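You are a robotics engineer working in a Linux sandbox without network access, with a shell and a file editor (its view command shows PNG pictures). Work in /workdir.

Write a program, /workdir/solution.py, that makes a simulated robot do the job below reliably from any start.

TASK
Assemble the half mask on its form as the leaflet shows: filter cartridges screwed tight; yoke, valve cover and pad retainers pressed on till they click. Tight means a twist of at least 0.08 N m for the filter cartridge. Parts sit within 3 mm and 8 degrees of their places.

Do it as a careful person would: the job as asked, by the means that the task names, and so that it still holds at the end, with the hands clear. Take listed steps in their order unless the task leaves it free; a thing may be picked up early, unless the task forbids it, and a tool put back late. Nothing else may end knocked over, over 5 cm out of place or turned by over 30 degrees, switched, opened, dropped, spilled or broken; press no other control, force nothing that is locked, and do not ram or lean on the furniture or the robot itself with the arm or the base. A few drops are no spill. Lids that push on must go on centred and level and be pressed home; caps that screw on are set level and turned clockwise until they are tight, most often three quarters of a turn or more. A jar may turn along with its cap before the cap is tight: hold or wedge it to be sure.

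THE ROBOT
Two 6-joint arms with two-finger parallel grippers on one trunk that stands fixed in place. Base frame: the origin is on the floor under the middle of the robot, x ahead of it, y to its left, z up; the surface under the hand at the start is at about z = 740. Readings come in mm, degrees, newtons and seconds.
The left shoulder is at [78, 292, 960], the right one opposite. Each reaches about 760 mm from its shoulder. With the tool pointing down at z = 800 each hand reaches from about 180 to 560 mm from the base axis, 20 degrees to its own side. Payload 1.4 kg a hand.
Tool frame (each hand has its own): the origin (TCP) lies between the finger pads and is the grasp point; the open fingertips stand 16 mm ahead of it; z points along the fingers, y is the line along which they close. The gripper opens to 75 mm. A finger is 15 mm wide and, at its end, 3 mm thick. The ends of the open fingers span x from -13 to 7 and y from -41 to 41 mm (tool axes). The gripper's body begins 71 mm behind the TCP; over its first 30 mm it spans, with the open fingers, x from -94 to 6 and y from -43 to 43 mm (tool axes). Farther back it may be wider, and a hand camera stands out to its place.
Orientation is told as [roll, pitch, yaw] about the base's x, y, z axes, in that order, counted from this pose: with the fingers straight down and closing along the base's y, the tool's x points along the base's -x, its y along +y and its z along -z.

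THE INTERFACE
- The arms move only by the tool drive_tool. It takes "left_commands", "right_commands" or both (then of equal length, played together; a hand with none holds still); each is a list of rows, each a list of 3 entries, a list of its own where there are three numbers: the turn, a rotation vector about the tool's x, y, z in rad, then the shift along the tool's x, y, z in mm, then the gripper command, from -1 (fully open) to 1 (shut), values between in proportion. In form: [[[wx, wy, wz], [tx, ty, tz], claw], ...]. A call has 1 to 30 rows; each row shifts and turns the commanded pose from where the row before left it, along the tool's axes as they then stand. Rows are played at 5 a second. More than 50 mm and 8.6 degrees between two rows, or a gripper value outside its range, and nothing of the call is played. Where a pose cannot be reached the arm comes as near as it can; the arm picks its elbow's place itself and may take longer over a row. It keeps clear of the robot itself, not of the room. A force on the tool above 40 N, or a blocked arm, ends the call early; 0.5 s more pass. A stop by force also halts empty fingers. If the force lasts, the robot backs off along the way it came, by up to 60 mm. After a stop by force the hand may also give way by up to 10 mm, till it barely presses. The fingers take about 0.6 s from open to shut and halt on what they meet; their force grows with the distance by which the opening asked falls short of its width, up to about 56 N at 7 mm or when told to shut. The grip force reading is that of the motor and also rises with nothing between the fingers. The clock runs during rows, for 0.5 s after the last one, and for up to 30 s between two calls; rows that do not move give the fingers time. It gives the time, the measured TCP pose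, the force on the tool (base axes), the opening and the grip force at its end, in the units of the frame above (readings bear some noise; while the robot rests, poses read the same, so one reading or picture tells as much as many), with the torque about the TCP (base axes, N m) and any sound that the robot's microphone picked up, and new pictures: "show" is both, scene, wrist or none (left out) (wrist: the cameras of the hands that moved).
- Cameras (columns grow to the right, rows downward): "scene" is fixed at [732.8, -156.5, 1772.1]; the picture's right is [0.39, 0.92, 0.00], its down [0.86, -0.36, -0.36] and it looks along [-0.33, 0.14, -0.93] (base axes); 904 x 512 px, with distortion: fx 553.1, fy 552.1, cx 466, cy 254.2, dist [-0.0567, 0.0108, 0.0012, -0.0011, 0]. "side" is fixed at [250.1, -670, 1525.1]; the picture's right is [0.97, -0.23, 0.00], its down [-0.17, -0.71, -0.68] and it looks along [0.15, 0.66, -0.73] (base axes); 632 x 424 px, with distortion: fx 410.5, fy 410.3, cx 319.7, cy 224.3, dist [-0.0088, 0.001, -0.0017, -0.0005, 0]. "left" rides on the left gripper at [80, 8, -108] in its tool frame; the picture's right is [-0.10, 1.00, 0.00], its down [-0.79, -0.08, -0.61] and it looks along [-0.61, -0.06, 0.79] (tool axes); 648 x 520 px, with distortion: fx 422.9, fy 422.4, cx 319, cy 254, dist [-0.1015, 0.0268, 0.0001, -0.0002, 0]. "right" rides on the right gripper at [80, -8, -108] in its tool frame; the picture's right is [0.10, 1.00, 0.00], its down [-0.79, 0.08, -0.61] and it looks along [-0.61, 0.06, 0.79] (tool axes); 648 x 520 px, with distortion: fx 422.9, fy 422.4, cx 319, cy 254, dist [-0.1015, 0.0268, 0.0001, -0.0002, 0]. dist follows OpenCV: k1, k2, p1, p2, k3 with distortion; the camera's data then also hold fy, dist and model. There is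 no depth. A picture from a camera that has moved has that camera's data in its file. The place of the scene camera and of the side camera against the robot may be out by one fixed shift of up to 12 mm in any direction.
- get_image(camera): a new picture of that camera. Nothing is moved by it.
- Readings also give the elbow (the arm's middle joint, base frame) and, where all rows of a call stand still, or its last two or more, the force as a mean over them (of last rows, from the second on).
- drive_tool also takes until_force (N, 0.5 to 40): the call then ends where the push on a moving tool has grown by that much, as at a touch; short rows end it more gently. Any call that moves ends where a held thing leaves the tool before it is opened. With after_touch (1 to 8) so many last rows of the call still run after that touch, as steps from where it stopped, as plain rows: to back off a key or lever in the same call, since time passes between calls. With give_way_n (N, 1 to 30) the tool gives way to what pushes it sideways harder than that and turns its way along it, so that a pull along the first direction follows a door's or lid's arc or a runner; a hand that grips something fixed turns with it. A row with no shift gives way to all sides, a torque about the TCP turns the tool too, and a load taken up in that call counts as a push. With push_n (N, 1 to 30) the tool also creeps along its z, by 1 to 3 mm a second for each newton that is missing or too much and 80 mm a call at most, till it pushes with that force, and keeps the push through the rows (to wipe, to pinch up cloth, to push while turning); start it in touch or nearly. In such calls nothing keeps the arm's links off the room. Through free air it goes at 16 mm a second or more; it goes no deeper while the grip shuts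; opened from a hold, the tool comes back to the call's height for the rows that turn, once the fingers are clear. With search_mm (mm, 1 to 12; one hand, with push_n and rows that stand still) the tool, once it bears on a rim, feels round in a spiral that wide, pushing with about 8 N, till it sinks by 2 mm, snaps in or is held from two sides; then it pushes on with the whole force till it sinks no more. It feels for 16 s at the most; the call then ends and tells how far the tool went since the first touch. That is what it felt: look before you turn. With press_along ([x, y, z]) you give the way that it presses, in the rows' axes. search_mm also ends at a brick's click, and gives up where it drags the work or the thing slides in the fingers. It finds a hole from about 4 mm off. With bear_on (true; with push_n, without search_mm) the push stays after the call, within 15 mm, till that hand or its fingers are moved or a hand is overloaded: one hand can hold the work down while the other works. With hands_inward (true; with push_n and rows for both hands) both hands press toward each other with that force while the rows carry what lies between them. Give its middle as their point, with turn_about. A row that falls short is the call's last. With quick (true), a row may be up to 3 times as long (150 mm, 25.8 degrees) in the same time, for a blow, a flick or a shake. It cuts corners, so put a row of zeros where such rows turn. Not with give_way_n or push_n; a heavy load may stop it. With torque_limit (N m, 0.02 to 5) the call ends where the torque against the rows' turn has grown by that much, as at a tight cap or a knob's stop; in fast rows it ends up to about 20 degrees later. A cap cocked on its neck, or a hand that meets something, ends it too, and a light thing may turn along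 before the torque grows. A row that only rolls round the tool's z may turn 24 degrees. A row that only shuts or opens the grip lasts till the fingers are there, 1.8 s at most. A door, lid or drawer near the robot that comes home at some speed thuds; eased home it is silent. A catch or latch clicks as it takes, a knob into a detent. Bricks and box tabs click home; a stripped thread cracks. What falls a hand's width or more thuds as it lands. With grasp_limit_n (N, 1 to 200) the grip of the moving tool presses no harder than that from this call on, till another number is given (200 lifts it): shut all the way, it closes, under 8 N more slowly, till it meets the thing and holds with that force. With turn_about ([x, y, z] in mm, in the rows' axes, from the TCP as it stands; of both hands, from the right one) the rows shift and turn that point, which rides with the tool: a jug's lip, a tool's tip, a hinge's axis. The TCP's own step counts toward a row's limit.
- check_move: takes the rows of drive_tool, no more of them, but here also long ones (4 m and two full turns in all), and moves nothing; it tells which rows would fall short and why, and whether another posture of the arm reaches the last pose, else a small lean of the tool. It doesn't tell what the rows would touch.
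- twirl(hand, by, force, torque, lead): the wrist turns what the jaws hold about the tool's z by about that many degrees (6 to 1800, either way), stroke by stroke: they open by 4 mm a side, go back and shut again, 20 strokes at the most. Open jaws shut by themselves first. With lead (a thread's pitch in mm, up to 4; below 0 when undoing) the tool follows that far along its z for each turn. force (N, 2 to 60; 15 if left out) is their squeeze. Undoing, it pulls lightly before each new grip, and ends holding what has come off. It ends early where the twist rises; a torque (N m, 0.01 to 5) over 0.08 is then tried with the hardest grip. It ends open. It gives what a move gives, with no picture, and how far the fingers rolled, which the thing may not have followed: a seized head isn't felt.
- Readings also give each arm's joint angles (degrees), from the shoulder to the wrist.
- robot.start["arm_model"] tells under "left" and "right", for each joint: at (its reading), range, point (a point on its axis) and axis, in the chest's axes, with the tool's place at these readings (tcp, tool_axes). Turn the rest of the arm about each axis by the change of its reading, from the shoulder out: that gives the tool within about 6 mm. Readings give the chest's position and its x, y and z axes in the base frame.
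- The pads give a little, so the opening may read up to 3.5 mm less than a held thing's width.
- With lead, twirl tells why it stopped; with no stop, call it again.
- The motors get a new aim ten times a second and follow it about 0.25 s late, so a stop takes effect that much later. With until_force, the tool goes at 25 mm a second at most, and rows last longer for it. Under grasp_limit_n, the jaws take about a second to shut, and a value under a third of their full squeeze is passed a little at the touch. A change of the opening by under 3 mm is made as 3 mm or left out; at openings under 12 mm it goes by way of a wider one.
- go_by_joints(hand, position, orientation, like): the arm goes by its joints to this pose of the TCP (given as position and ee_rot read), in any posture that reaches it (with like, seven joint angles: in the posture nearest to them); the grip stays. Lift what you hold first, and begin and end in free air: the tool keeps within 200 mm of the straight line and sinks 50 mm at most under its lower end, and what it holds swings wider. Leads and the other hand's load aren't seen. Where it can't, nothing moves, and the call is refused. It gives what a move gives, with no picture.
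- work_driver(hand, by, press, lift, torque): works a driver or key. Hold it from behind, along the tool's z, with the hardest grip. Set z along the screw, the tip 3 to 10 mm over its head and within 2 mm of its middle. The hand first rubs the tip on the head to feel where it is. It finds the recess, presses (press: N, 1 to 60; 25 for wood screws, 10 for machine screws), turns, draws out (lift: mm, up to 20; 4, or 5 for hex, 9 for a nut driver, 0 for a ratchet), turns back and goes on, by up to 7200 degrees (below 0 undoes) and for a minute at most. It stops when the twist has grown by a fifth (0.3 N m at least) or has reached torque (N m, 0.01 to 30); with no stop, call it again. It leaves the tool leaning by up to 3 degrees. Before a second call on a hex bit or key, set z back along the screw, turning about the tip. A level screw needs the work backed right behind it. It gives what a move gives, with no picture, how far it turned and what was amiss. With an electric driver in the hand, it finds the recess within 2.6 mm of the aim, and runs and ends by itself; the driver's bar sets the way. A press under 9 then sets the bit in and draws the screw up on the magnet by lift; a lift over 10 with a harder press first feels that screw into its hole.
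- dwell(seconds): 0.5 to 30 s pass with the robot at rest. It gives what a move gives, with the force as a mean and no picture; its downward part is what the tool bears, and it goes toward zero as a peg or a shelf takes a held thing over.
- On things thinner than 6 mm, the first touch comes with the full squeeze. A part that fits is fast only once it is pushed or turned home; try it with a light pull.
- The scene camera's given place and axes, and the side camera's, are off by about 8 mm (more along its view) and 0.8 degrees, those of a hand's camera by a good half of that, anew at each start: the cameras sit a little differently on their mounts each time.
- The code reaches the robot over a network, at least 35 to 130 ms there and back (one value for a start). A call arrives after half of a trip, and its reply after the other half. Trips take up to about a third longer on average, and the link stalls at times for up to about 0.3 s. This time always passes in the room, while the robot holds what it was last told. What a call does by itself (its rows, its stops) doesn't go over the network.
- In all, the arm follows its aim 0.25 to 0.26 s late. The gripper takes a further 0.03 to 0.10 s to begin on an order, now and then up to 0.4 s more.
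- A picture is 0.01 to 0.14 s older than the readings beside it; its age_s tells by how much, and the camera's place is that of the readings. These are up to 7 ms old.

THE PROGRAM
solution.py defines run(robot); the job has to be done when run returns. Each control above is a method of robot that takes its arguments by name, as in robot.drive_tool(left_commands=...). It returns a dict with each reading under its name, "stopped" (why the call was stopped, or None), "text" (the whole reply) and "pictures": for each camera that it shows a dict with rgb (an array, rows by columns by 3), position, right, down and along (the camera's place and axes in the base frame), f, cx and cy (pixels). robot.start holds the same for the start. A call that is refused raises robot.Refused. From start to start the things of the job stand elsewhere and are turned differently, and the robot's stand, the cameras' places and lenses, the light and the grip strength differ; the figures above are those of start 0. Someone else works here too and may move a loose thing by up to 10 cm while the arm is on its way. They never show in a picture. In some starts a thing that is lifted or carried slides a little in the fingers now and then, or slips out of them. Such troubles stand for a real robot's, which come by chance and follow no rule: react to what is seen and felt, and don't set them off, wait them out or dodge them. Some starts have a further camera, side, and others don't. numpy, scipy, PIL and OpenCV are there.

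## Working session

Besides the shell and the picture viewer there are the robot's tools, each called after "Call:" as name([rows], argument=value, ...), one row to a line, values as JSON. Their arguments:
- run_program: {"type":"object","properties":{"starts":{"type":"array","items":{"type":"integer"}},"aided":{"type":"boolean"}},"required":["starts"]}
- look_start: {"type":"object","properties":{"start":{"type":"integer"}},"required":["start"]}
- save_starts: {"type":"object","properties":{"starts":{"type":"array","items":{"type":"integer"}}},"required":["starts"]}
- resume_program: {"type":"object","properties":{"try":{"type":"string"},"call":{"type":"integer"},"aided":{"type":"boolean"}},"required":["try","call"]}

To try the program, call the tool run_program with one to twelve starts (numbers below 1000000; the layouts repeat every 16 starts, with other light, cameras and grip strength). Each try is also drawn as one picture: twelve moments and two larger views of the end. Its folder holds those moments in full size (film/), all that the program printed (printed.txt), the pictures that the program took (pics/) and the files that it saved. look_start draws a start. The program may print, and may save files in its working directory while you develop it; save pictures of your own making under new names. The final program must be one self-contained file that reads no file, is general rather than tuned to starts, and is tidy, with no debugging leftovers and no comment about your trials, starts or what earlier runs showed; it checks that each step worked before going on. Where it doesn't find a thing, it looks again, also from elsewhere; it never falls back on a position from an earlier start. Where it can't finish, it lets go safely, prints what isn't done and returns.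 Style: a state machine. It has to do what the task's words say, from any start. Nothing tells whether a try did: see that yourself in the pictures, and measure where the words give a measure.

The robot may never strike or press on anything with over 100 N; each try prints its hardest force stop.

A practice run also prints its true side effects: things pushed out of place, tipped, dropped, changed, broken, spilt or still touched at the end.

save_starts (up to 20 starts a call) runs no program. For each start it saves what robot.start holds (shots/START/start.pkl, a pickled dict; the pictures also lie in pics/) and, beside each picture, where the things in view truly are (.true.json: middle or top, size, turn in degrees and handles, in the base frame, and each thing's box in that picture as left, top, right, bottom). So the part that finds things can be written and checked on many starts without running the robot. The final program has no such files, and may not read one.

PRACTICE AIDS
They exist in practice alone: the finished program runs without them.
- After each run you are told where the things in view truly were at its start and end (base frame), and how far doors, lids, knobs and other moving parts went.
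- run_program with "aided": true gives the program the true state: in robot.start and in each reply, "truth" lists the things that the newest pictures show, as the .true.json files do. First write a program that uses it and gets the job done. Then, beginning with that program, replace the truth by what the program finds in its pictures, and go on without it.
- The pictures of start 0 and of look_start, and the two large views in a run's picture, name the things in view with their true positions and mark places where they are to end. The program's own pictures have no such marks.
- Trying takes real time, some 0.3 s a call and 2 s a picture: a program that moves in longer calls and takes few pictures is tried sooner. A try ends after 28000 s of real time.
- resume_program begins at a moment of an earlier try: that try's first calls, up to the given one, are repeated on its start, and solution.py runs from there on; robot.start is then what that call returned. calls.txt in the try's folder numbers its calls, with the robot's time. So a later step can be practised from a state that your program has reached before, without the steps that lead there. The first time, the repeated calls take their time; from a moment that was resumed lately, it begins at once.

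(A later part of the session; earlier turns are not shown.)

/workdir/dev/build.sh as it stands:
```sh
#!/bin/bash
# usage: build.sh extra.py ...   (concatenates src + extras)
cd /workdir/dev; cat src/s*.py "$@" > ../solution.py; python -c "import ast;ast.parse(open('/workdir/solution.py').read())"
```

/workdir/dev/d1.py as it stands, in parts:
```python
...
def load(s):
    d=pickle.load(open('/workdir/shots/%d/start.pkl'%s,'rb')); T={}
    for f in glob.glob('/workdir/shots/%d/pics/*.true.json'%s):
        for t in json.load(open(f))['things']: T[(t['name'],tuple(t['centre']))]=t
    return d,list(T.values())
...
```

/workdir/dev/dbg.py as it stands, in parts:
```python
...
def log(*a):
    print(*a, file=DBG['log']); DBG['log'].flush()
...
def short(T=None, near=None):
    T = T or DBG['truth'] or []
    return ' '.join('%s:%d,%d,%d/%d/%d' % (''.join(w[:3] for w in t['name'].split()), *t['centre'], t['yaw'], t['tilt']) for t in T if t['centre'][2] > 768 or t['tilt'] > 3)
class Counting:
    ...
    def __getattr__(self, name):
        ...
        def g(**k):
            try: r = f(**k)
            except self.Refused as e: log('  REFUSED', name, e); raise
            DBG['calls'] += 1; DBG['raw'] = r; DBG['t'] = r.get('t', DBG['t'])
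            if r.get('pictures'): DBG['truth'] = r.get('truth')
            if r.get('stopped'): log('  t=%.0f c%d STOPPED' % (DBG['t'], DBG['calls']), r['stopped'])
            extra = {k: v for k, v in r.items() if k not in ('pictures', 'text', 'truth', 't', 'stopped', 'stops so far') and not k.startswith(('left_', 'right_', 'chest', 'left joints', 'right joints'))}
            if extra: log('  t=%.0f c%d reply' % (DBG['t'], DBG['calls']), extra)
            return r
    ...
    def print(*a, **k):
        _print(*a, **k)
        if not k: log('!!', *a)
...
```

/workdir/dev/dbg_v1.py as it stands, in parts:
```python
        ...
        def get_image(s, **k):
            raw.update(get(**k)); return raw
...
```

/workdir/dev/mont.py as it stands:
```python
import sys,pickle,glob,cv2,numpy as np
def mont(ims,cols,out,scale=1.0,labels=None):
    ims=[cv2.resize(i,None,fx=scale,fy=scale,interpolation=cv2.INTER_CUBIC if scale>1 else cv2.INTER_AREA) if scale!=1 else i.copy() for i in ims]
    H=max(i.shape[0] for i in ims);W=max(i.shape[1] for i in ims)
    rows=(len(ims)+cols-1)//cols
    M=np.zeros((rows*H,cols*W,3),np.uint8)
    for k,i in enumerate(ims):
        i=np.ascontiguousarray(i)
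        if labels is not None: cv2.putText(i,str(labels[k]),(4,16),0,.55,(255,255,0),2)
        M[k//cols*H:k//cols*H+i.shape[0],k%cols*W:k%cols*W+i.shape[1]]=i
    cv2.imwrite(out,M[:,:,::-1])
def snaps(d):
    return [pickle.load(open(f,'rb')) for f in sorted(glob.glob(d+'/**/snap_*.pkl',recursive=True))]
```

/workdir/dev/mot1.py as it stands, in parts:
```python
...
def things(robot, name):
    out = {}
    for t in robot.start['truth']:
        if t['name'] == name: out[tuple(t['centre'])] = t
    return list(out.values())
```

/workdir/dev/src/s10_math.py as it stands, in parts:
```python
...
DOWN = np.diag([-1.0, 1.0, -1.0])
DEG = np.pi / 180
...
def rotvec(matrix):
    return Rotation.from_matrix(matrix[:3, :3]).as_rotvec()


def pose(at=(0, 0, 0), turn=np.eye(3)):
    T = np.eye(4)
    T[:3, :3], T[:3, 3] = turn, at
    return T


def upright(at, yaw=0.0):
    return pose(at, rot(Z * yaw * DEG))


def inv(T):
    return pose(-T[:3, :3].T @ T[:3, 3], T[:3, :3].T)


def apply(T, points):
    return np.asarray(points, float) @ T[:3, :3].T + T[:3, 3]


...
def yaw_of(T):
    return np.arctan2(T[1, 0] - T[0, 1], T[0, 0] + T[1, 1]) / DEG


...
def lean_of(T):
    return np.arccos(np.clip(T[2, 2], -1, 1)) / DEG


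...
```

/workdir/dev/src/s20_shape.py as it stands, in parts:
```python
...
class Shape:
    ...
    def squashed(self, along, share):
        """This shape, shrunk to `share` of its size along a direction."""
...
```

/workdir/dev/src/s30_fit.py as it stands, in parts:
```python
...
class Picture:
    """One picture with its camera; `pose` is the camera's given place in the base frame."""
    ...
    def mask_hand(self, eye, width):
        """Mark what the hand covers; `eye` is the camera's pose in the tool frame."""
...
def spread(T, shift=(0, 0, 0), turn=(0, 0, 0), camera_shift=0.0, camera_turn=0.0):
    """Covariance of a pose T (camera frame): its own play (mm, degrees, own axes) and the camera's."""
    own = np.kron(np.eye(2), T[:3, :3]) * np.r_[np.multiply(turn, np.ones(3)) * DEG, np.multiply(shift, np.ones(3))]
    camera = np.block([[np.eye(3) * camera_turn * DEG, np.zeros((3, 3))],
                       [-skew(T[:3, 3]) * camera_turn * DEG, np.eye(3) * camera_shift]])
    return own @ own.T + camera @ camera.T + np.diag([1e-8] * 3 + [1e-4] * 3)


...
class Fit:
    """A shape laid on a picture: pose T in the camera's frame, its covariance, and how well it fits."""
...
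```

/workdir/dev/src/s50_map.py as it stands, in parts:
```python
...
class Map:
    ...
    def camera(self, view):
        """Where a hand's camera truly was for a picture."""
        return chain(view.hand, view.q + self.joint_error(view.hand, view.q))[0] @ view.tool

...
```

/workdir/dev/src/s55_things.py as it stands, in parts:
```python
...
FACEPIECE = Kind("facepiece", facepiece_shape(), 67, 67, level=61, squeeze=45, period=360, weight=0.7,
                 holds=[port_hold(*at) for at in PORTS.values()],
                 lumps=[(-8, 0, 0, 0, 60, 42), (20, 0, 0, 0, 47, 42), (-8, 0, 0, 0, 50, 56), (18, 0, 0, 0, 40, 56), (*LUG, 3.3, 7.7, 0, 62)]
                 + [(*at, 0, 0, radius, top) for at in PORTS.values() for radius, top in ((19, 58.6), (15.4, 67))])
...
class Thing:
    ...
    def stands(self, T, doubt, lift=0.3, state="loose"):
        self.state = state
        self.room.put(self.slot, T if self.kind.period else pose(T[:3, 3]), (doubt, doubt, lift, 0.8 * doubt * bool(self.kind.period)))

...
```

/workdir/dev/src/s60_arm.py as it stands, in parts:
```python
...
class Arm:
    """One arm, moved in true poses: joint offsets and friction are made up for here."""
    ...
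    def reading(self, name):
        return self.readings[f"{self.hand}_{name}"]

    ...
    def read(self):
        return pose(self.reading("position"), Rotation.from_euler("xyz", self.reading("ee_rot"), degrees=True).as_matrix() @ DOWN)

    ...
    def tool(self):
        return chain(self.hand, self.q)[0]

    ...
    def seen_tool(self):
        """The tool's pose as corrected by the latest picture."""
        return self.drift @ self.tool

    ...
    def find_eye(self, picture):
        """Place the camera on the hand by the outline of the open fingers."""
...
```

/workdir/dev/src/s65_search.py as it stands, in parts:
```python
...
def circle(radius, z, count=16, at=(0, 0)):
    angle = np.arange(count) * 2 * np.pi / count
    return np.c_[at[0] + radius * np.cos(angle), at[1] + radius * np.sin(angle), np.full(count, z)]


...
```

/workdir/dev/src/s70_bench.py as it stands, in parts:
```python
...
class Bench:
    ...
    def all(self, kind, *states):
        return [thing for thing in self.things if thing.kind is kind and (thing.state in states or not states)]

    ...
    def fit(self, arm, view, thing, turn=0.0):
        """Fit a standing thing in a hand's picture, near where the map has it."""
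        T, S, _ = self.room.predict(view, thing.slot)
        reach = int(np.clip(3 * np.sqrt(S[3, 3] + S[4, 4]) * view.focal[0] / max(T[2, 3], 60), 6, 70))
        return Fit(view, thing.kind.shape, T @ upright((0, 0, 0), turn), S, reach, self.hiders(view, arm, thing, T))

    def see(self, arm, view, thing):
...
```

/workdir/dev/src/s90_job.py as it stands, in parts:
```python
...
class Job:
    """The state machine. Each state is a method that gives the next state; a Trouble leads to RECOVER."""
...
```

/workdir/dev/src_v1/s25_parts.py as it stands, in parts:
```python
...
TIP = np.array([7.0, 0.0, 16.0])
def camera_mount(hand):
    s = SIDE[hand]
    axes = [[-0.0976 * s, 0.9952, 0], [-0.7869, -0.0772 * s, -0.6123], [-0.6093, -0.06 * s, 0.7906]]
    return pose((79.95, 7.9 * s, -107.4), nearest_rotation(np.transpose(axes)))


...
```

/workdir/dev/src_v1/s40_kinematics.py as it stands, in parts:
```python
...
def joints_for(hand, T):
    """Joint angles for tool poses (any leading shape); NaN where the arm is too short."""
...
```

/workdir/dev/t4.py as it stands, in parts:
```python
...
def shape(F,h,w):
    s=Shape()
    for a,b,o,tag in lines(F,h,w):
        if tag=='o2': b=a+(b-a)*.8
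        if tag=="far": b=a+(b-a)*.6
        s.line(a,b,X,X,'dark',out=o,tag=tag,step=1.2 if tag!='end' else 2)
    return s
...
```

```bash
cd /workdir/runs; cut -c1-230 038_start1/log.txt; cut -c1-200 038_start2/log.txt
```

```text
== c0 t0 wall 0 cpu 2 SURVEY facepiece None | 
  t=8 c3 reply {'taken': ''}
  things form fix 541,-109 | leafle fix 696,-132 | facepi loo 496,296 | yoke loo 612,229 | outlet loo 562,135 | inlet  loo 533,47 | inlet  loo 631,-14 | valve  loo 265,88 | cartri loo 351,-154 | dust p loo 547,-297 | retain loo 45
== c3 t8 wall 6 cpu 3 CALIBRATE facepiece None | masfac:506,289,773/-43/0
  t=17 c6 reply {'taken': ''}
    v000 see form OK s 0.50 n 376 sur 1.5 at [ 539.8 -117.4  740.1] -1.0 drift [-0.9 -0.   0.1]
    v000 see retainer OK s 0.85 n 289 sur 2.1 at [ 448.8 -348.6  740. ] 0.0 drift [0.8 0.1 1.3]
    v000 see cartridge OK s 0.86 n 381 sur 2.4 at [ 444.4 -248.5  739.9] 0.0 drift [ 0.5 -0.4  1.5]
    v000 see inlet valve OK s 0.90 n 69 sur 1.7 at [538.6  32.5 739.9] 0.0 drift [-0.3 -0.4  0.5]
    v000 see inlet valve OK s 0.89 n 48 sur 0.9 at [637.4 -29.5 739.9] 0.0 drift [-0.3  0.1 -0.2]
  t=23 c9 reply {'taken': ''}
    v001 see form OK s 0.56 n 306 sur 4.3 at [ 542.3 -119.7  740. ] -1.0 drift [-2.5  1.7  0.2]
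    v001 see cartridge OK s 0.87 n 228 sur 1.2 at [ 449.9 -246.7  739.9] 0.0 drift [-0.1 -1.2  1.1]
    v001 see dust pad OK s 0.93 n 109 sur 0.4 at [ 550.8 -314.4  740. ] 0.0 drift [-0.3  0.1 -0.3]
    v001 see inlet valve OK s 0.90 n 64 sur 1.0 at [639.9 -31.  740. ] 0.0 drift [-0.6 -0.9  0.6]
  t=27 c12 reply {'taken': ''}
    v002 see form OK s 0.65 n 335 sur 3.7 at [ 543.1 -124.   740.1] -0.7 drift [-1.7  2.   0.6]
    v002 see retainer OK s 0.87 n 286 sur 0.7 at [ 457.4 -468.8  740. ] 0.0 drift [0.5 0.5 0.3]
    v002 see retainer OK s 0.87 n 284 sur 0.7 at [ 454.9 -352.   740. ] 0.0 drift [0.2 0.1 0.6]
    v002 see cartridge OK s 0.85 n 379 sur 1.1 at [ 451.1 -249.2  740.1] 0.0 drift [ 0.7 -0.6  1. ]
    v002 see inlet valve OK s 0.93 n 56 sur 0.7 at [640.2 -32.1 740.1] 0.0 drift [ 0.1 -0.5  0.9]
  t=41 c17 reply {'taken': ''}
    v003 see form OK s 0.91 n 322 sur 3.0 at [ 553.8 -111.8  740.7] 0.6 drift [-0.7  0.7 -0.3]
    v003 see dust pad OK s 0.90 n 88 sur 0.8 at [ 564.8 -305.7  740.5] 0.0 drift [ 0.4 -0.2  0.2]
    v003 see outlet valve OK s 0.90 n 69 sur 1.6 at [574.4 134.5 740.5] 0.0 drift [ 0.3 -1.2 -0.1]
    v003 see inlet valve OK s 0.95 n 69 sur 1.6 at [546.5  42.2 740.5] 0.0 drift [ 0.7 -1.8 -0. ]
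    v003 see inlet valve OK s 0.96 n 44 sur 0.8 at [648.3 -19.3 740.5] 0.0 drift [ 0.5 -0.8  0.2]
  t=47 c20 reply {'taken': ''}
    v004 see form OK s 0.89 n 285 sur 2.1 at [ 554.3 -111.5  740.5] 0.4 drift [-1.7  2.5 -0.1]
    v004 see cartridge OK s 0.90 n 225 sur 2.0 at [ 462.  -239.4  740.4] 0.0 drift [ 1.7 -1.6  0.6]
    v004 see dust pad OK s 0.93 n 108 sur 0.7 at [ 564.4 -306.8  740.6] 0.0 drift [-0.   0.9  0. ]
    v004 see inlet valve OK s 0.96 n 69 sur 0.6 at [546.8  43.2 740.5] 0.0 drift [ 0.3 -0.7  0.2]
  t=53 c23 reply {'taken': ''}
    v005 see form OK s 0.89 n 247 sur 1.9 at [ 554.3 -111.8  740.8] 0.4 drift [-1.3  2.3 -0.6]
    v005 see outlet valve OK s 0.90 n 69 sur 0.5 at [575.5 136.7 740.6] 0.0 drift [ 0.1 -0.4 -0. ]
    v005 see inlet valve OK s 0.95 n 69 sur 0.7 at [546.4  44.2 740.5] 0.0 drift [ 0.3 -1.1 -0.2]
    v005 see inlet valve OK s 0.96 n 36 sur 0.6 at [648.1 -18.  740.5] 0.0 drift [ 0.3 -0.8  0. ]
  offsets [ -1.91   0.21  -1.49   2.46  -1.47   1.8    0.79  -1.51   0.56  -1.08   0.74   3.28 740.54  -0.    -0.01   0.01   1.72  -3.75  10.47] [array([  84.43,   12.64, -111.41]), array([  82.83,   -9.46, -110.46])]
== c23 t53 wall 33 cpu 7 CHOOSE facepiece None | masfac:506,289,773/-43/0 lea:810,-144,873/-90/0
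  plan facepiece [507.51 294.75] 17.4 left tilt 41.0 w 30.7 spot None
== c24 t59 wall 36 cpu 7 FETCH facepiece left | masfac:506,289,773/-43/0 lea:810,-144,873/-90/0
  t=65 c27 reply {'taken': ''}
    v006 see facepiece OK s 0.73 n 591 sur 1.9 at [501.7 296.6 741.7] 48.5 drift [ 0.3 -0.3  0.1]
== c27 t65 wall 39 cpu 8 CHOOSE facepiece left | masfac:506,289,773/-43/0
  plan facepiece [501.67 296.59] 17.3 left tilt 41.0 w 30.7 spot None
== c27 t65 wall 40 cpu 8 FETCH facepiece left | masfac:506,289,773/-43/0
  t=69 c30 reply {'taken': ''}
    v007 see facepiece OK s 0.74 n 597 sur 0.9 at [501.7 296.1 741.9] 48.5 drift [ 0.2 -0.   0.1]
      settle True 1 [ 0.3  0.6 -0.4]
  t=72 c33 reply {'taken': ''}
    v008 see facepiece OK s 0.68 n 598 sur 1.0 at [501.9 296.5 741.7] 48.7 drift [ 0.3 -0.6  0.4]
      settle True 1 [-0.5 -0.2 -0.4]
  t=73 c36 reply {'taken': ''}
    v009 see facepiece OK s 0.65 n 552 sur 0.9 at [501.9 296.5 741.5] 48.8 drift [ 0.3 -0.2  0.5]
  t=78 c39 reply {'taken': ''}
    v010 load facepiece OK s 0.63 n 508 sur 0.9 moved [-0.  -0.5 -0.3] [0.6 0.1 0.1] w 29.0
== c39 t78 wall 50 cpu 10 OFFER facepiece left | masfac:503,290,796/-43/0
  t=84 c41 reply {'taken': ''}
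    v011 see form OK s 0.87 n 36 sur 0.9 at [ 554.  -112.   741.6] 1.1 drift [-0.5  0.3  0.1]
    v011 load facepiece OK s 0.66 n 508 sur 0.8 moved [-0.   0.1 -0. ] [-0.1 -0.  -0. ] w 29.0
   sight [-2.14  0.91 35.68] [0.2 0.2 0.2]
      settle True 5 [ 0.4 -0.3 -0.3]
  t=93 c52 reply {'taken': ''}
    v012 see form OK s 0.84 n 38 sur 1.1 at [ 554.3 -112.1  741.4] 1.2 drift [0.1 0.9 0.1]
    v012 load facepiece OK s 0.66 n 507 sur 0.8 moved [-0.1 -0.   0.1] [ 0. -0. -0.] w 29.0
   sight [ 0.84  0.59 20.85] [-0.1 -0.1 -0.2]
  t=96 c54 reply {'taken': ''}
    v013 see form OK s 0.79 n 40 sur 0.9 at [ 554.2 -112.1  741.5] 1.1 drift [1.  1.2 0.4]
    v013 load facepiece OK s 0.66 n 509 sur 0.8 moved [-0.1  0.1  0. ] [-0.1 -0.2  0. ] w 29.0
   sight [ 3.41 -1.07  1.77] [-0.2 -0.7  0.5]
== c56 t102 wall 69 cpu 11 INSPECT facepiece left | masfac:553,-120,786/-90/1 lea:810,-144,873/-90/0
  t=102 c57 reply {'taken': ''}
    v014 see form OK s 0.88 n 35 sur 1.0 at [ 554.3 -112.3  741.4] 1.2 drift [0.4 0.9 0.5]
    v014 see facepiece OK s 0.71 n 614 sur 1.8 at [ 555.7 -113.1  751.1] 1.1 drift [-0.6 -0.   0.7]
   measure facepiece [ 2.79 -0.49 -0.57]
  t=107 c60 reply {'taken': ''}
    v015 see form OK s 0.83 n 182 sur 3.2 at [ 555.3 -113.1  741.7] 1.6 drift [-1.7  0.7  1.2]
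    v015 see facepiece OK s 0.79 n 531 sur 1.8 at [ 555.3 -113.   751.7] 1.2 drift [-0.7  0.2  0.4]
   measure facepiece [-0.53  0.09  0.5 ]
== end c60 t107 wall 73 done 1 troubles [0, 0, 0, 0, 0, 0, 0, 0, 0, 0, 0, 0]
== c0 t0 wall 0 cpu 2 SURVEY facepiece None | 
  t=8 c3 reply {'taken': ''}
  t=18 c6 reply {'taken': ''}
  things form fix 546,-127 | leafle fix 696,-80 | facepi loo 623,292 | yoke loo 452,-523 | outlet loo 326,-37 | inlet  loo 438,54 | inlet  loo 318,155 | valve  loo 366,263 | cartri loo 318,-496 | dust
== c6 t18 wall 14 cpu 6 CALIBRATE facepiece None | masfac:633,300,773/149/0
  t=30 c10 reply {'taken': ''}
    v000 see form OK s 0.92 n 384 sur 0.5 at [ 549.3 -124.6  740. ] 0.3 drift [-0.2  0.   0. ]
    v000 see dust pad OK s 0.81 n 76 sur 0.5 at [ 354.  -162.5  740.1] 0.0 drift [-0.   0.2 -0.5]
  t=34 c13 reply {'taken': ''}
    v001 see form OK s 0.90 n 305 sur 0.7 at [ 550.5 -124.3  740.1] 0.4 drift [-0.3 -0.3  0.3]
    v001 see retainer OK s 0.89 n 314 sur 0.8 at [ 573.  -331.4  740.1] 0.0 drift [-0.1 -0.  -0. ]
  t=40 c16 reply {'taken': ''}
    v002 see form OK s 0.89 n 305 sur 0.5 at [ 549.8 -124.4  740. ] 0.4 drift [ 0.5  0.1 -0.1]
    v002 see retainer OK s 0.91 n 282 sur 1.1 at [ 571.5 -330.2  740. ] 0.0 drift [ 0.5  0.8 -0.4]
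  t=53 c20 reply {'taken': ''}
    v003 see form OK s 0.90 n 315 sur 3.4 at [ 544.6 -129.   739.1] -0.6 drift [ 0.7 -1.7  1.2]
    v003 see retainer OK s 0.91 n 227 sur 0.5 at [ 562.4 -336.2  739.1] 0.0 drift [ 0.2 -0.3  0.1]
    v003 see inlet valve OK s 0.93 n 67 sur 0.5 at [437.   55.7 739.1] 0.0 drift [-0.1 -0.1  0.2]
  t=58 c23 reply {'taken': ''}
    v004 see form OK s 0.87 n 260 sur 2.1 at [ 545.1 -128.8  738.9] -0.5 drift [-1.5 -0.6  0.1]
    v004 see retainer OK s 0.91 n 289 sur 1.4 at [ 563.4 -335.7  738.8] 0.0 drift [-1.   0.1 -0.4]
  t=65 c26 reply {'taken': ''}
    v005 see form OK s 0.91 n 240 sur 1.6 at [ 544.9 -128.7  738.9] -0.6 drift [ 1.1 -1.3  0.4]
    v005 see inlet valve OK s 0.93 n 67 sur 0.5 at [437.1  56.6 738.8] 0.0 drift [-0.1  0.   0.3]
  offsets [  0.58  -0.85   0.77   0.01  -0.53  -0.47  -1.5   -0.58   0.33   4.49   0.05  -2.86 738.87   0.     0.    -0.01  -0.84   0.14  -0.28] [array([  85.21,    7.69, -111.5 ]), array([  83.79,   
== c26 t65 wall 41 cpu 8 CHOOSE facepiece None | masfac:633,300,773/149/0 lea:797,-77,873/-91/0
  plan facepiece [622.89 291.95] 13.6 left tilt 38.0 w 30.7 spot [480. 180.]
== c27 t71 wall 44 cpu 9 FETCH facepiece left | masfac:633,300,773/149/0 lea:797,-77,873/-91/0
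  t=78 c30 reply {'taken': ''}
    v006 see facepiece FAIL s 0.46 n 607 sur 2.8 at [622.9 292.  738.9] -29.3 drift [0. 0. 0.]
!! FETCH: the facepiece is not where it was
== c30 t78 wall 56 cpu 18 RECOVER facepiece left | masfac:633,300,773/149/0 lea:797,-77,873/-91/0
== c32 t90 wall 61 cpu 18 SURVEY facepiece left | masfac:633,300,773/149/0 lea:797,-77,873/-91/0
  t=96 c34 reply {'taken': ''}
  t=106 c37 reply {'taken': ''}
  things form fix 544,-128 | leafle fix 693,-80 | facepi loo 623,293 | yoke loo 446,-522 | outlet loo 324,-36 | inlet  loo 437,56 | inlet  loo 317,157 | valve  loo 365,265 | cartri loo 312,-494 | dust
== c37 t106 wall 73 cpu 22 CHOOSE facepiece left | masfac:633,300,773/149/0
  plan facepiece [623.27 293.73] 13.6 left tilt 32.0 w 30.7 spot [480. 180.]
== c38 t112 wall 76 cpu 22 FETCH facepiece left | masfac:633,300,773/149/0
  t=119 c41 reply {'taken': ''}
    v007 see facepiece OK s 0.79 n 654 sur 2.6 at [629.8 293.4 738.7] -121.9 drift [ 0.4 -0.1  2.3]
== c41 t119 wall 80 cpu 23 CHOOSE facepiece left | masfac:633,300,773/149/0
  plan facepiece [629.78 293.41] 13.6 left tilt 35.0 w 30.7 spot [480. 180.]
== c41 t119 wall 81 cpu 23 FETCH facepiece left | masfac:633,300,773/149/0
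  t=123 c44 reply {'taken': ''}
    v008 see facepiece OK s 0.78 n 643 sur 1.8 at [630.  293.  738.6] -122.0 drift [ 0.3 -0.1  1.7]
      settle True 1 [0.  2.  0.1]
  t=125 c47 reply {'taken': ''}
    v009 see facepiece OK s 0.75 n 545 sur 1.5 at [629.6 292.7 738.6] -122.0 drift [0.3 0.2 1.3]
      settle True 2 [ 0.  -0.9 -1. ]
  t=129 c52 reply {'taken': ''}
    v010 see facepiece OK s 0.76 n 516 sur 1.2 at [629.3 292.5 738.6] -122.0 drift [0.5 0.4 1.3]
  t=134 c55 reply {'taken': ''}
    v011 load facepiece OK s 0.73 n 479 sur 0.6 moved [ 0.1  0.  -0.3] [-0.4  0.  -0.4] w 29.2
== c55 t134 wall 92 cpu 24 STAGE facepiece left | masfac:631,300,793/150/1 lea:797,-77,873/-91/0
  t=144 c58 reply {'taken': ''}
    v012 load facepiece OK s 0.71 n 479 sur 0.7 moved [0.2 0.  0.1] [-0.1  0.2 -0.1] w 29.2
  t=152 c62 reply {'taken': ''}
    v013 see facepiece OK s 0.77 n 587 sur 1.6 at [480.8 180.  739. ] -0.7 drift [ 0.1  0.1 -0. ]
== c62 t152 wall 107 cpu 25 CHOOSE facepiece left | masfac:487,184,773/-90/0 lea:797,-77,873/-91/0
  plan facepiece [480.81 180.02] 18.5 right tilt 38.0 w 30.7 spot None
== c63 t159 wall 110 cpu 25 FETCH facepiece right | masfac:487,184,773/-90/0 lea:797,-77,873/-91/0
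  t=168 c67 reply {'taken': ''}
    v014 see facepiece OK s 0.77 n 612 sur 2.1 at [479.4 178.6 739. ] -0.8 drift [-0.2 -0.4 -2. ]
      settle True 1 [-0.3 -0.7 -1.7]
  t=170 c70 reply {'taken': ''}
    v015 see facepiece OK s 0.72 n 605 sur 1.9 at [478.9 179.2 739.2] -0.9 drift [ 0.4 -0.4 -1.4]
      settle True 3 [-0.1 -0.  -1.1]
  t=175 c77 reply {'taken': ''}
    v016 see facepiece OK s 0.71 n 544 sur 1.1 at [478.9 179.4 739.3] -0.9 drift [ 0.  -0.1 -0.9]
!! FETCH: the fingers did not meet the facepiece
== c78 t178 wall 122 cpu 26 RECOVER facepiece right | masfac:487,184,773/-90/0 lea:797,-77,873/-91/0
== c80 t182 wall 124 cpu 26 SURVEY facepiece right | masfac:487,184,773/-90/0 lea:797,-77,873/-91/0
  t=190 c83 reply {'taken': ''}
  t=200 c86 reply {'taken': ''}
  things form fix 545,-126 | leafle fix 694,-80 | facepi loo 478,179 | yoke loo 445,-520 | outlet loo 325,-33 | inlet  loo 438,57 | inlet  loo 319,159 | valve  loo 368,267 | cartri loo 311,-491 | dust
== c86 t200 wall 137 cpu 29 CHOOSE facepiece right | masfac:481,172,773/-104/0
  plan facepiece [478.94 179.38] 18.8 right tilt 38.0 w 30.7 spot None
== c87 t205 wall 140 cpu 29 FETCH facepiece right | masfac:481,172,773/-104/0
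  t=212 c90 reply {'taken': ''}
    v017 see facepiece FAIL s 0.49 n 606 sur 1.9 at [478.9 179.4 739.3] 79.1 drift [0. 0. 0.]
!! FETCH: the facepiece is not where it was
== end c90 t212 wall 149 done 0 troubles [3, 0, 0, 0, 0, 0, 0, 0, 0, 0, 0, 0]
```

```bash
cd /workdir/dev; sed -i "s/'stops so far')/'stops so far', 'taken')/" dbg.py; python - <<'E'
import cv2
from mont import mont
ims=[cv2.imread('/workdir/runs/038_start%d/v%03d.jpg'%a)[:,:,::-1] for a in ((1,0),(1,1),(2,6),(2,16),(2,17),(1,13))]
mont(ims,3,'/tmp/v.png',0.45,list('abcdef'))
E
sed -n 70,80p ../runs/038_start2/calls.txt | cut -c1-200
```

```text
70 170.2 s get_image
71 171.2 s go_by_joints
72 171.9 s go_by_joints
73 172.7 s go_by_joints
74 173.5 s go_by_joints
75 174.3 s go_by_joints
76 175.1 s go_by_joints
77 175.2 s get_image
78 177.8 s drive_tool
79 179.1 s drive_tool
80 182.1 s drive_tool
```

View /tmp/v.png

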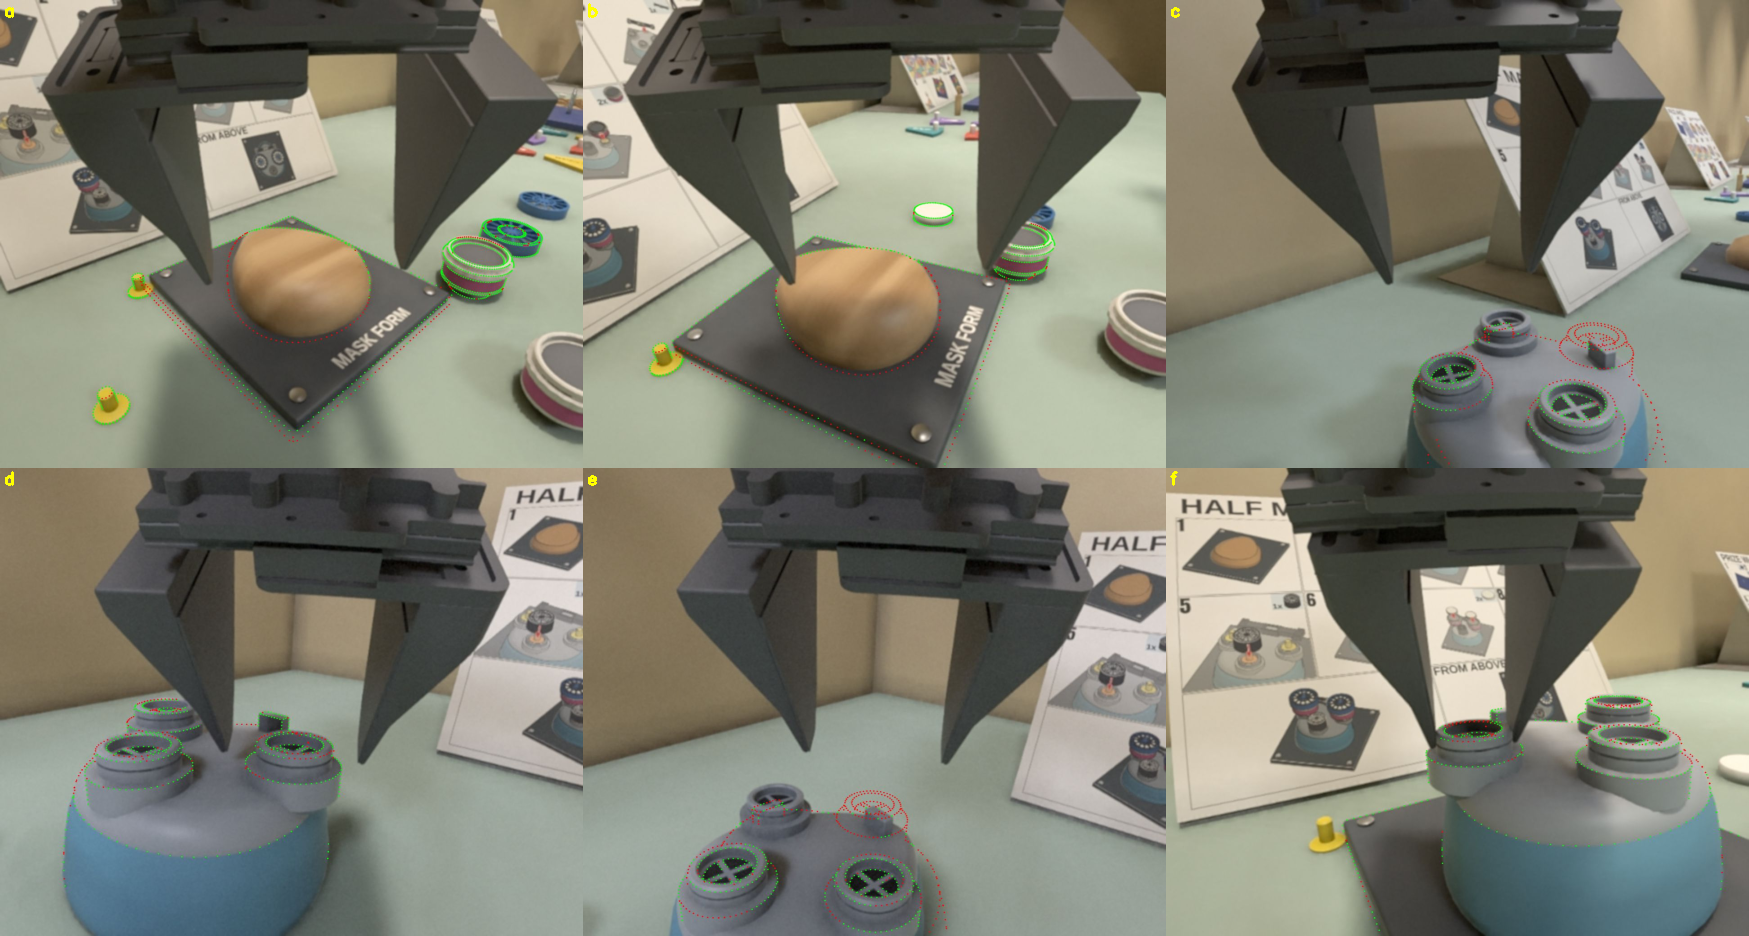

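```bash
cd /workdir/dev; python - <<'E'
p='src/s70_bench.py'; s=open(p).read()
s=s.replace('''        reach = int(np.clip(3 * np.sqrt(S[3, 3] + S[4, 4]) * view.focal[0] / max(T[2, 3], 60), 6, 70))
        return Fit(view, thing.kind.shape, T @ upright((0, 0, 0), turn), S, reach, self.hiders(view, arm, thing, T))
''','''        search = int(np.clip(3 * np.sqrt(S[3, 3] + S[4, 4]) * view.focal[0] / max(T[2, 3], 60), 6, 70))
        hiders, fits = self.hiders(view, arm, thing, T), []
        for reaches in ((7, 4, 3), (22, 16, 11, 7, 4, 3))[:1 + (search > 25)]:
            fits.append(Fit(view, thing.kind.shape, T @ upright((0, 0, 0), turn), S, search, hiders, reaches=reaches))
            if fits[0].score > 0.82:
                break
        return max(fits, key=lambda fit: fit.score)
''')
open(p,'w').write(s)
E
cat > off.py <<'E'
# offline replay of a saved view: from off import *; b,a,v = view('038_start1', 0)
import glob,pickle,json,sys,os,time,cv2,numpy as np
exec(''.join(open(f).read() for f in sorted(glob.glob('/workdir/dev/src/s*.py'))))
np.set_printoptions(suppress=True, precision=2, linewidth=220)
KINDS={k.name:k for k in list(globals().values()) if isinstance(k,Kind)}
class R:
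    start=pickle.load(open('/workdir/shots/0/start.pkl','rb')); Refused=RuntimeError
def view(run,n):
    d=pickle.load(open('/workdir/runs/%s/v%03d.pkl'%(run,n),'rb'))
    f=glob.glob('/workdir/runs/%s/pics/%03d_%s.png'%(run,d['call'],d['hand']))[0]
    data=dict(d['data'],rgb=cv2.imread(f)[:,:,::-1]); job=Job(R); b=job.bench
    b.room.state,b.room.cover=d['room'][0].copy(),d['room'][1].astype(float)
    for t,(_,st) in zip(b.things,d['things']): t.state=st
    a=b.arms[d['hand']]; a.eye=d['eye']; v=Picture(data); v.hand=d['hand']; read=v.pose@inv(camera_mount(v.hand)); v.q=joints_for(v.hand,read); v.mask_hand(a.eye,d['width'])
    a.readings.update({v.hand+'_position':read[:3,3],v.hand+'_ee_rot':Rotation.from_matrix(read[:3,:3]@DOWN.T).as_euler('xyz',degrees=True),v.hand+'_grip_width':d['width']})
    a.drift=d['tool']@inv(a.tool); a.in_hand,a.gripped=d['in_hand'],d['gripped']
    if d['load']:
        a.load=b.all(KINDS[d['load']],'held')[0]; a.shapes=[a.load.kind.shape.squashed(a.in_hand[1,:3],s) for s in np.arange(1,.999-a.load.kind.softness,-.025)]
    v.truth=d['truth']; v.job=job
    return b,a,v
def show(v,fits,crop=None,z=2):
    im=cv2.resize((255*(v.rgb/255).clip(0,1)**.7).astype(np.uint8),None,fx=z,fy=z,interpolation=cv2.INTER_CUBIC)
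    for f in fits:
        if f and f.count:
            for q,h in zip(f.outline.pixels,f.hits): cv2.circle(im,tuple(np.rint(((q+.5)*z-.5)*4).astype(int)),4,(0,255,0) if h>.5 else (255,0,0),-1,cv2.LINE_AA,2)
    im=im[::-1,::-1]
    return im if crop is None else im[crop[1]*z//2:crop[3]*z//2,crop[0]*z//2:crop[2]*z//2]
E
python - <<'E'
import sys; sys.path.insert(0,'/workdir/dev')
from off import *
b,a,v=view('038_start1',0); f=b.fit(a,v,b.things[0]); print(f.score,f.surprise)
for n in (6,17):
    b,a,v=view('038_start2',n); th=b.things[2]; th.stands(th.place,10); t0=time.time()
    for turn in np.arange(0,360,20):
        f=b.fit(a,v,th,turn); P=b.room.camera(v)@f.T; print('%d: %.2f %.0f |'%(turn,f.score,yaw_of(P)),end=' ')
    print(time.time()-t0)
E
cat > cfg.py <<'E'
RESUME='/workdir/runs/038_start2/state_63.pkl'
STOP_AFTER = lambda job: True
_grip=Arm.grip
def grip_(self,w,**k):
    r=_grip(self,w,**k); log('grip',w,k,self.width,self.reading('finger_force'),self.reading('force'))
    if w==0: self.view(); log(short())
    return r
Arm.grip=grip_
E
./build.sh dbg.py cfg.py
```

```text
Traceback (most recent call last):
  File "<stdin>", line 3, in <module>
  File "/workdir/dev/off.py", line 10, in view
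    f=glob.glob('/workdir/runs/%s/pics/%03d_%s.png'%(run,d['call'],d['hand']))[0]
      ~~~~~~~~~~~~~~~~~~~~~~~~~~~~~~~~~~~~~~~~~~~~~~~~~~~~~~~~~~~~~~~~~~~~~~~~^^^
IndexError: list index out of range
```

Call:
resume_program(try="038_start2", call=63, aided=true)

```text
start 2: the program ran to its end; ended at 181 s after 18 calls; force stops 0; side effects: hm face is still touched; picture: runs/039_start2/film.png
truly, at the start (base frame, mm): mask facepiece middle [633.0, 300.0, 773.0], turned 149.0 degrees; inlet valve middle [327.0, 161.0, 748.0], turned -161.0 degrees; inlet valve middle [446.0, 60.0, 748.0], turned 131.0 degrees; outlet valve middle [335.0, -32.0, 748.0], turned -93.0 degrees; dust pad middle [288.0, -360.0, 745.0], turned -158.0 degrees; dust pad middle [359.0, -157.0, 745.0], turned -48.0 degrees; valve cover middle [373.0, 268.0, 752.0], turned 112.0 degrees; strap yoke middle [429.0, -10.0, 746.0], turned -168.0 degrees; filter cartridge middle [326.0, -487.0, 758.0], turned -140.0 degrees; pad retainer middle [625.0, -466.0, 747.0], turned -179.0 degrees; filter cartridge middle [360.0, -580.0, 758.0], turned -178.0 degrees; pad retainer middle [575.0, -328.0, 747.0], turned 55.0 degrees
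truly, at the end (base frame, mm): mask facepiece middle [484.0, 183.0, 790.0], turned -90.0 degrees; inlet valve middle [327.0, 161.0, 748.0], turned -161.0 degrees; inlet valve middle [446.0, 60.0, 748.0], turned 131.0 degrees; outlet valve middle [335.0, -32.0, 748.0], turned -93.0 degrees; dust pad middle [288.0, -360.0, 745.0], turned -158.0 degrees; dust pad middle [359.0, -157.0, 745.0], turned -48.0 degrees; valve cover middle [373.0, 268.0, 752.0], turned 112.0 degrees; strap yoke middle [429.0, -10.0, 746.0], turned -168.0 degrees; filter cartridge middle [326.0, -487.0, 758.0], turned -140.0 degrees; pad retainer middle [625.0, -466.0, 747.0], turned -179.0 degrees; filter cartridge middle [360.0, -580.0, 758.0], turned -178.0 degrees; pad retainer middle [575.0, -328.0, 747.0], turned 55.0 degrees; leaflet middle [797.0, -77.0, 873.0], turned -91.0 degrees
```

```bash
cd /workdir/runs; cut -c1-200 039_start2/log.txt; ls 038_start2/pics | tr '\n' ' '; ls 038_start2/film
```

```text
== c63 t159 wall 75 cpu 1 FETCH facepiece right | 
grip 53.7 {} 52.9 0.1 [0.0, 0.0, -0.1]
    v000 see facepiece OK s 0.77 n 612 sur 1.9 at [479.4 178.7 739.1] -0.9 drift [-0.1 -0.2 -1.6]
      settle True 1 [ 0.1 -0.6 -2.7]
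    v001 see facepiece OK s 0.72 n 603 sur 1.9 at [479.1 179.3 739.2] -0.8 drift [ 0.2 -0.6 -1.9]
      settle True 3 [-0.5  0.1 -0.3]
    v002 see facepiece OK s 0.69 n 555 sur 1.1 at [478.8 179.7 739.3] -0.8 drift [ 0.6 -0.9 -1.2]
grip 0 {'grasp_limit_n': 45} 29.2 40.1 [3.0, 2.6, 2.2]
masfac:486,185,774/-90/0 lea:797,-77,873/-91/0
    v004 load facepiece OK s 0.67 n 553 sur 6.1 moved [ 2.5  0.4 -3.5] [-0.2  0.1  0. ] w 29.2
== end c81 t181 wall 92 done 0 troubles [1, 0, 0, 0, 0, 0, 0, 0, 0, 0, 0, 0]
000_left.json 000_left.png 000_right.json 000_right.png 000_scene.json 000_scene.png 000_side.json 000_side.png 004_scene.json 004_scene.png 008_scene.json 008_scene.png 014_left.json 014_left.png 017_left.json 017_left.png 021_left.json 021_left.png 027_right.json 027_right.png 031_right.json 031_right.png 035_right.json 035_right.png 041_left.json 041_left.png 047_scene.json 047_scene.png 051_scene.json 051_scene.png 057_left.json 057_left.png 060_left.json 060_left.png 064_left.json 064_left.png 069_left.json 069_left.png 073_left.json 073_left.png 077_left.json 077_left.png 082_left.json 082_left.png 089_right.json 089_right.png 092_right.json 092_right.png 099_right.json 099_right.png 107_scene.json 107_scene.png 110_scene.json 110_scene.png 115_right.json 115_right.png 00_0s.png
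01_14s.png
02_30s.png
03_53s.png
04_71s.png
05_96s.png
06_102s.png
07_119s.png
08_141s.png
09_168s.png
10_190s.png
11_212s.png
```

```bash
cd /workdir/dev; python - <<'E'
p='off.py'; s=open(p).read()
s=s.replace("""f=glob.glob('/workdir/runs/%s/pics/%03d_%s.png'%(run,d['call'],d['hand']))[0]""","""f=[p for p in sorted(glob.glob('/workdir/runs/%s/pics/*.png'%run),key=lambda p:int(os.path.basename(p).split('_')[0])) if ('left' in p or 'right' in p) and '/000_' not in p][n]""")
open(p,'w').write(s)
E
python - <<'E'
import sys; sys.path.insert(0,'/workdir/dev')
from off import *
b,a,v=view('038_start1',0); f=b.fit(a,v,b.things[0]); print(f.score,f.surprise)
for n in (6,17):
    b,a,v=view('038_start2',n); th=b.things[2]; th.stands(th.place,10); t0=time.time()
    for turn in np.arange(0,360,20):
        f=b.fit(a,v,th,turn); P=b.room.camera(v)@f.T; print('%d: %.2f %.0f |'%(turn,f.score,yaw_of(P)),end=' ')
    print(time.time()-t0)
out=[]
for s in range(36):
    R.start=pickle.load(open('/workdir/shots/%d/start.pkl'%s,'rb')); b=Job(R).bench
    for h,a in b.arms.items():
        p=Picture(R.start['pictures'][h]); f=a.find_eye(p); f=a.find_eye(p); d=inv(camera_mount(h))@a.eye; out.append([s,f.score,*d[:3,3],*rotvec(d)/DEG])
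out=np.array(out); print(out[:6]); print(out.mean(0),out.std(0),out[:,1].min())
E
```

```text
0.8969750460910912 2.0229387346079504
0: 0.37 -116 | 20: 0.29 -88 | 40: 0.23 -68 | 60: 0.32 -47 | 80: 0.47 -29 | 100: 0.31 -13 | 120: 0.31 10 | 140: 0.32 37 | 160: 0.32 52 | 180: 0.30 77 | 200: 0.24 92 | 220: 0.25 116 | 240: 0.33 133 | 260: 0.48 146 | 280: 0.22 178 | 300: 0.24 -168 | 320: 0.32 -146 | 340: 0.74 -122 | 14.465227842330933
0: 0.42 -7 | 20: 0.30 23 | 40: 0.27 43 | 60: 0.32 59 | 80: 0.50 78 | 100: 0.31 97 | 120: 0.31 116 | 140: 0.35 147 | 160: 0.34 158 | 180: 0.36 173 | 200: 0.26 -158 | 220: 0.29 -146 | 240: 0.33 -122 | 260: 0.51 -107 | 280: 0.31 -84 | 300: 0.23 -62 | 320: 0.31 -33 | 340: 0.76 -14 | 12.506581544876099
[[  0.     0.93   3.97 -10.61  -8.38   0.17  -0.16  -0.12]
 [  0.     0.95  -4.5   -1.58   0.92   0.51   0.09  -0.12]
 [  1.     0.93   4.19  -1.59  -6.19   0.39   0.06  -0.46]
 [  1.     0.93  -1.23  -0.52  -4.23   0.14   0.04  -0.48]
 [  2.     0.94  -0.84  -1.58  -6.4    0.19  -0.08  -0.07]
 [  2.     0.93  -0.72   3.18 -10.54   0.06  -0.03  -0.06]]
[17.5   0.94 -0.16 -0.45  0.69  0.09  0.04 -0.  ] [10.39  0.02  2.72  2.9   5.51  0.23  0.14  0.25] 0.8794456705657774
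```

```bash
cd /workdir/dev; cat > cfg.py <<'E'
def run(robot):
    print({k:v for k,v in robot.start.items() if k.startswith('right') or k=='stopped'})
    r=robot.get_image(camera='right'); print(short(r['truth'])); cv2.imwrite('v000.jpg',r['pictures']['right']['rgb'][::-1,::-1,::-1])
E
./build.sh dbg.py cfg.py
```

```text
(no output)
```

Call:
resume_program(try="038_start2", call=78, aided=true)

```text
start 2: the program ran to its end; ended at 178 s after 1 calls; force stops 0; side effects: none; picture: runs/040_start2/film.png
truly, at the start (base frame, mm): mask facepiece middle [633.0, 300.0, 773.0], turned 149.0 degrees; inlet valve middle [327.0, 161.0, 748.0], turned -161.0 degrees; inlet valve middle [446.0, 60.0, 748.0], turned 131.0 degrees; outlet valve middle [335.0, -32.0, 748.0], turned -93.0 degrees; dust pad middle [288.0, -360.0, 745.0], turned -158.0 degrees; dust pad middle [359.0, -157.0, 745.0], turned -48.0 degrees; valve cover middle [373.0, 268.0, 752.0], turned 112.0 degrees; strap yoke middle [429.0, -10.0, 746.0], turned -168.0 degrees; filter cartridge middle [326.0, -487.0, 758.0], turned -140.0 degrees; pad retainer middle [625.0, -466.0, 747.0], turned -179.0 degrees; filter cartridge middle [360.0, -580.0, 758.0], turned -178.0 degrees; pad retainer middle [575.0, -328.0, 747.0], turned 55.0 degrees
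truly, at the end (base frame, mm): mask facepiece middle [481.0, 172.0, 773.0], turned -104.0 degrees; inlet valve middle [327.0, 161.0, 748.0], turned -161.0 degrees; inlet valve middle [446.0, 60.0, 748.0], turned 131.0 degrees; dust pad middle [288.0, -360.0, 745.0], turned -158.0 degrees; dust pad middle [359.0, -157.0, 745.0], turned -48.0 degrees; valve cover middle [373.0, 268.0, 752.0], turned 112.0 degrees; strap yoke middle [429.0, -10.0, 746.0], turned -168.0 degrees; filter cartridge middle [326.0, -487.0, 758.0], turned -140.0 degrees; pad retainer middle [625.0, -466.0, 747.0], turned -179.0 degrees; filter cartridge middle [360.0, -580.0, 758.0], turned -178.0 degrees; pad retainer middle [575.0, -328.0, 747.0], turned 55.0 degrees; leaflet middle [797.0, -77.0, 873.0], turned -91.0 degrees
{'stopped': None, 'right_position': [477.4, 164.3, 833.8], 'right_ee_rot': [4.9, -42.8, 25.1], 'right_force': [-2.3, -3.5, 0.6], 'right_mean force': [-1.8, -2.78, 0.33], 'right_wrist_torque': [0.01, 0.0, 0.07], 'right_grip_width': 0.0, 'right_finger_force': 9.7, 'right_joint angles': [49.9, 60.1, 0.0, 55.3, 22.9, 101.9, 18.4], 'right_elbow': [220.0, -110.0, 1092.1], "right joints allow a turn about the tool's z of": [100.0, -140.0]}
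masfac:481,172,773/-104/0 lea:797,-77,873/-91/0
```

View /workdir/runs/040_start2/v000.jpg

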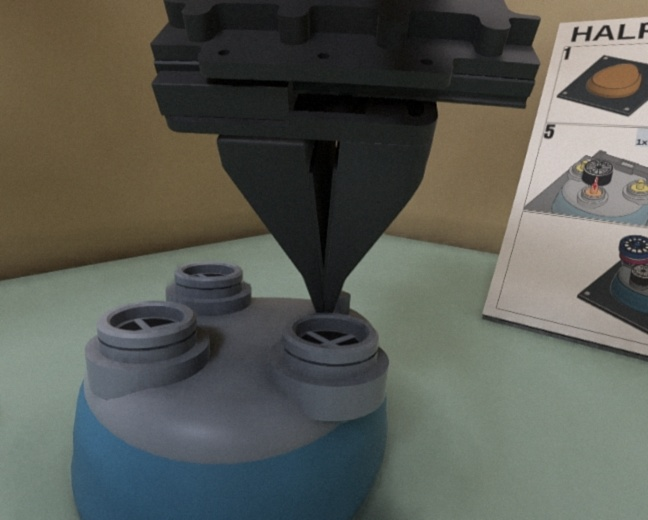

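```bash
cd /workdir/dev; python - <<'E'
import sys; sys.path.insert(0,'/workdir/dev')
from off import *
from mont import mont
ims=[]
for run,n in (('038_start2',16),('039_start2',2),('039_start2',3),('039_start2',4)):
    b,a,v=view(run,n); th=b.things[2]
    g=a.in_hand if a.load else inv(a.seen_tool())@th.place
    T=inv(v.tool)@g
    f=Fit(v,FACEPIECE.shape,T,spread(T,5,5),14,reaches=(12,8,5,3,3))
    H=v.tool@f.T
    print(run,n,'read',a.read[:3,3],'score %.2f'%f.score,'tip in part',apply(inv(H),TIP),'prior',apply(inv(g),TIP),'lean',lean_of(a.seen_tool()@H))
    ims.append(show(v,[f],(100,400,900,1000)))
mont(ims,2,'/tmp/v.png',0.9,list('abcd'))
E
```

```text
038_start2 16 read [480.51 166.32 832.07] score 0.71 tip in part [  3.76 -37.76  59.67] prior [  1.26 -40.38  59.89] lean 0.03633032863662734
039_start2 2 read [479.9  167.71 833.58] score 0.69 tip in part [  3.88 -37.79  60.83] prior [  0.91 -40.29  60.74] lean 0.02934850594602818
039_start2 3 read [481.23 166.61 832.3 ] score 0.69 tip in part [  5.06 -38.32  59.89] prior [  2.4  -41.54  59.93] lean 0.3136489772307661
039_start2 4 read [479.91 165.54 849.75] score 0.69 tip in part [  5.05 -38.31  59.89] prior [  1.32 -40.48  61.18] lean 0.887807476833673
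```

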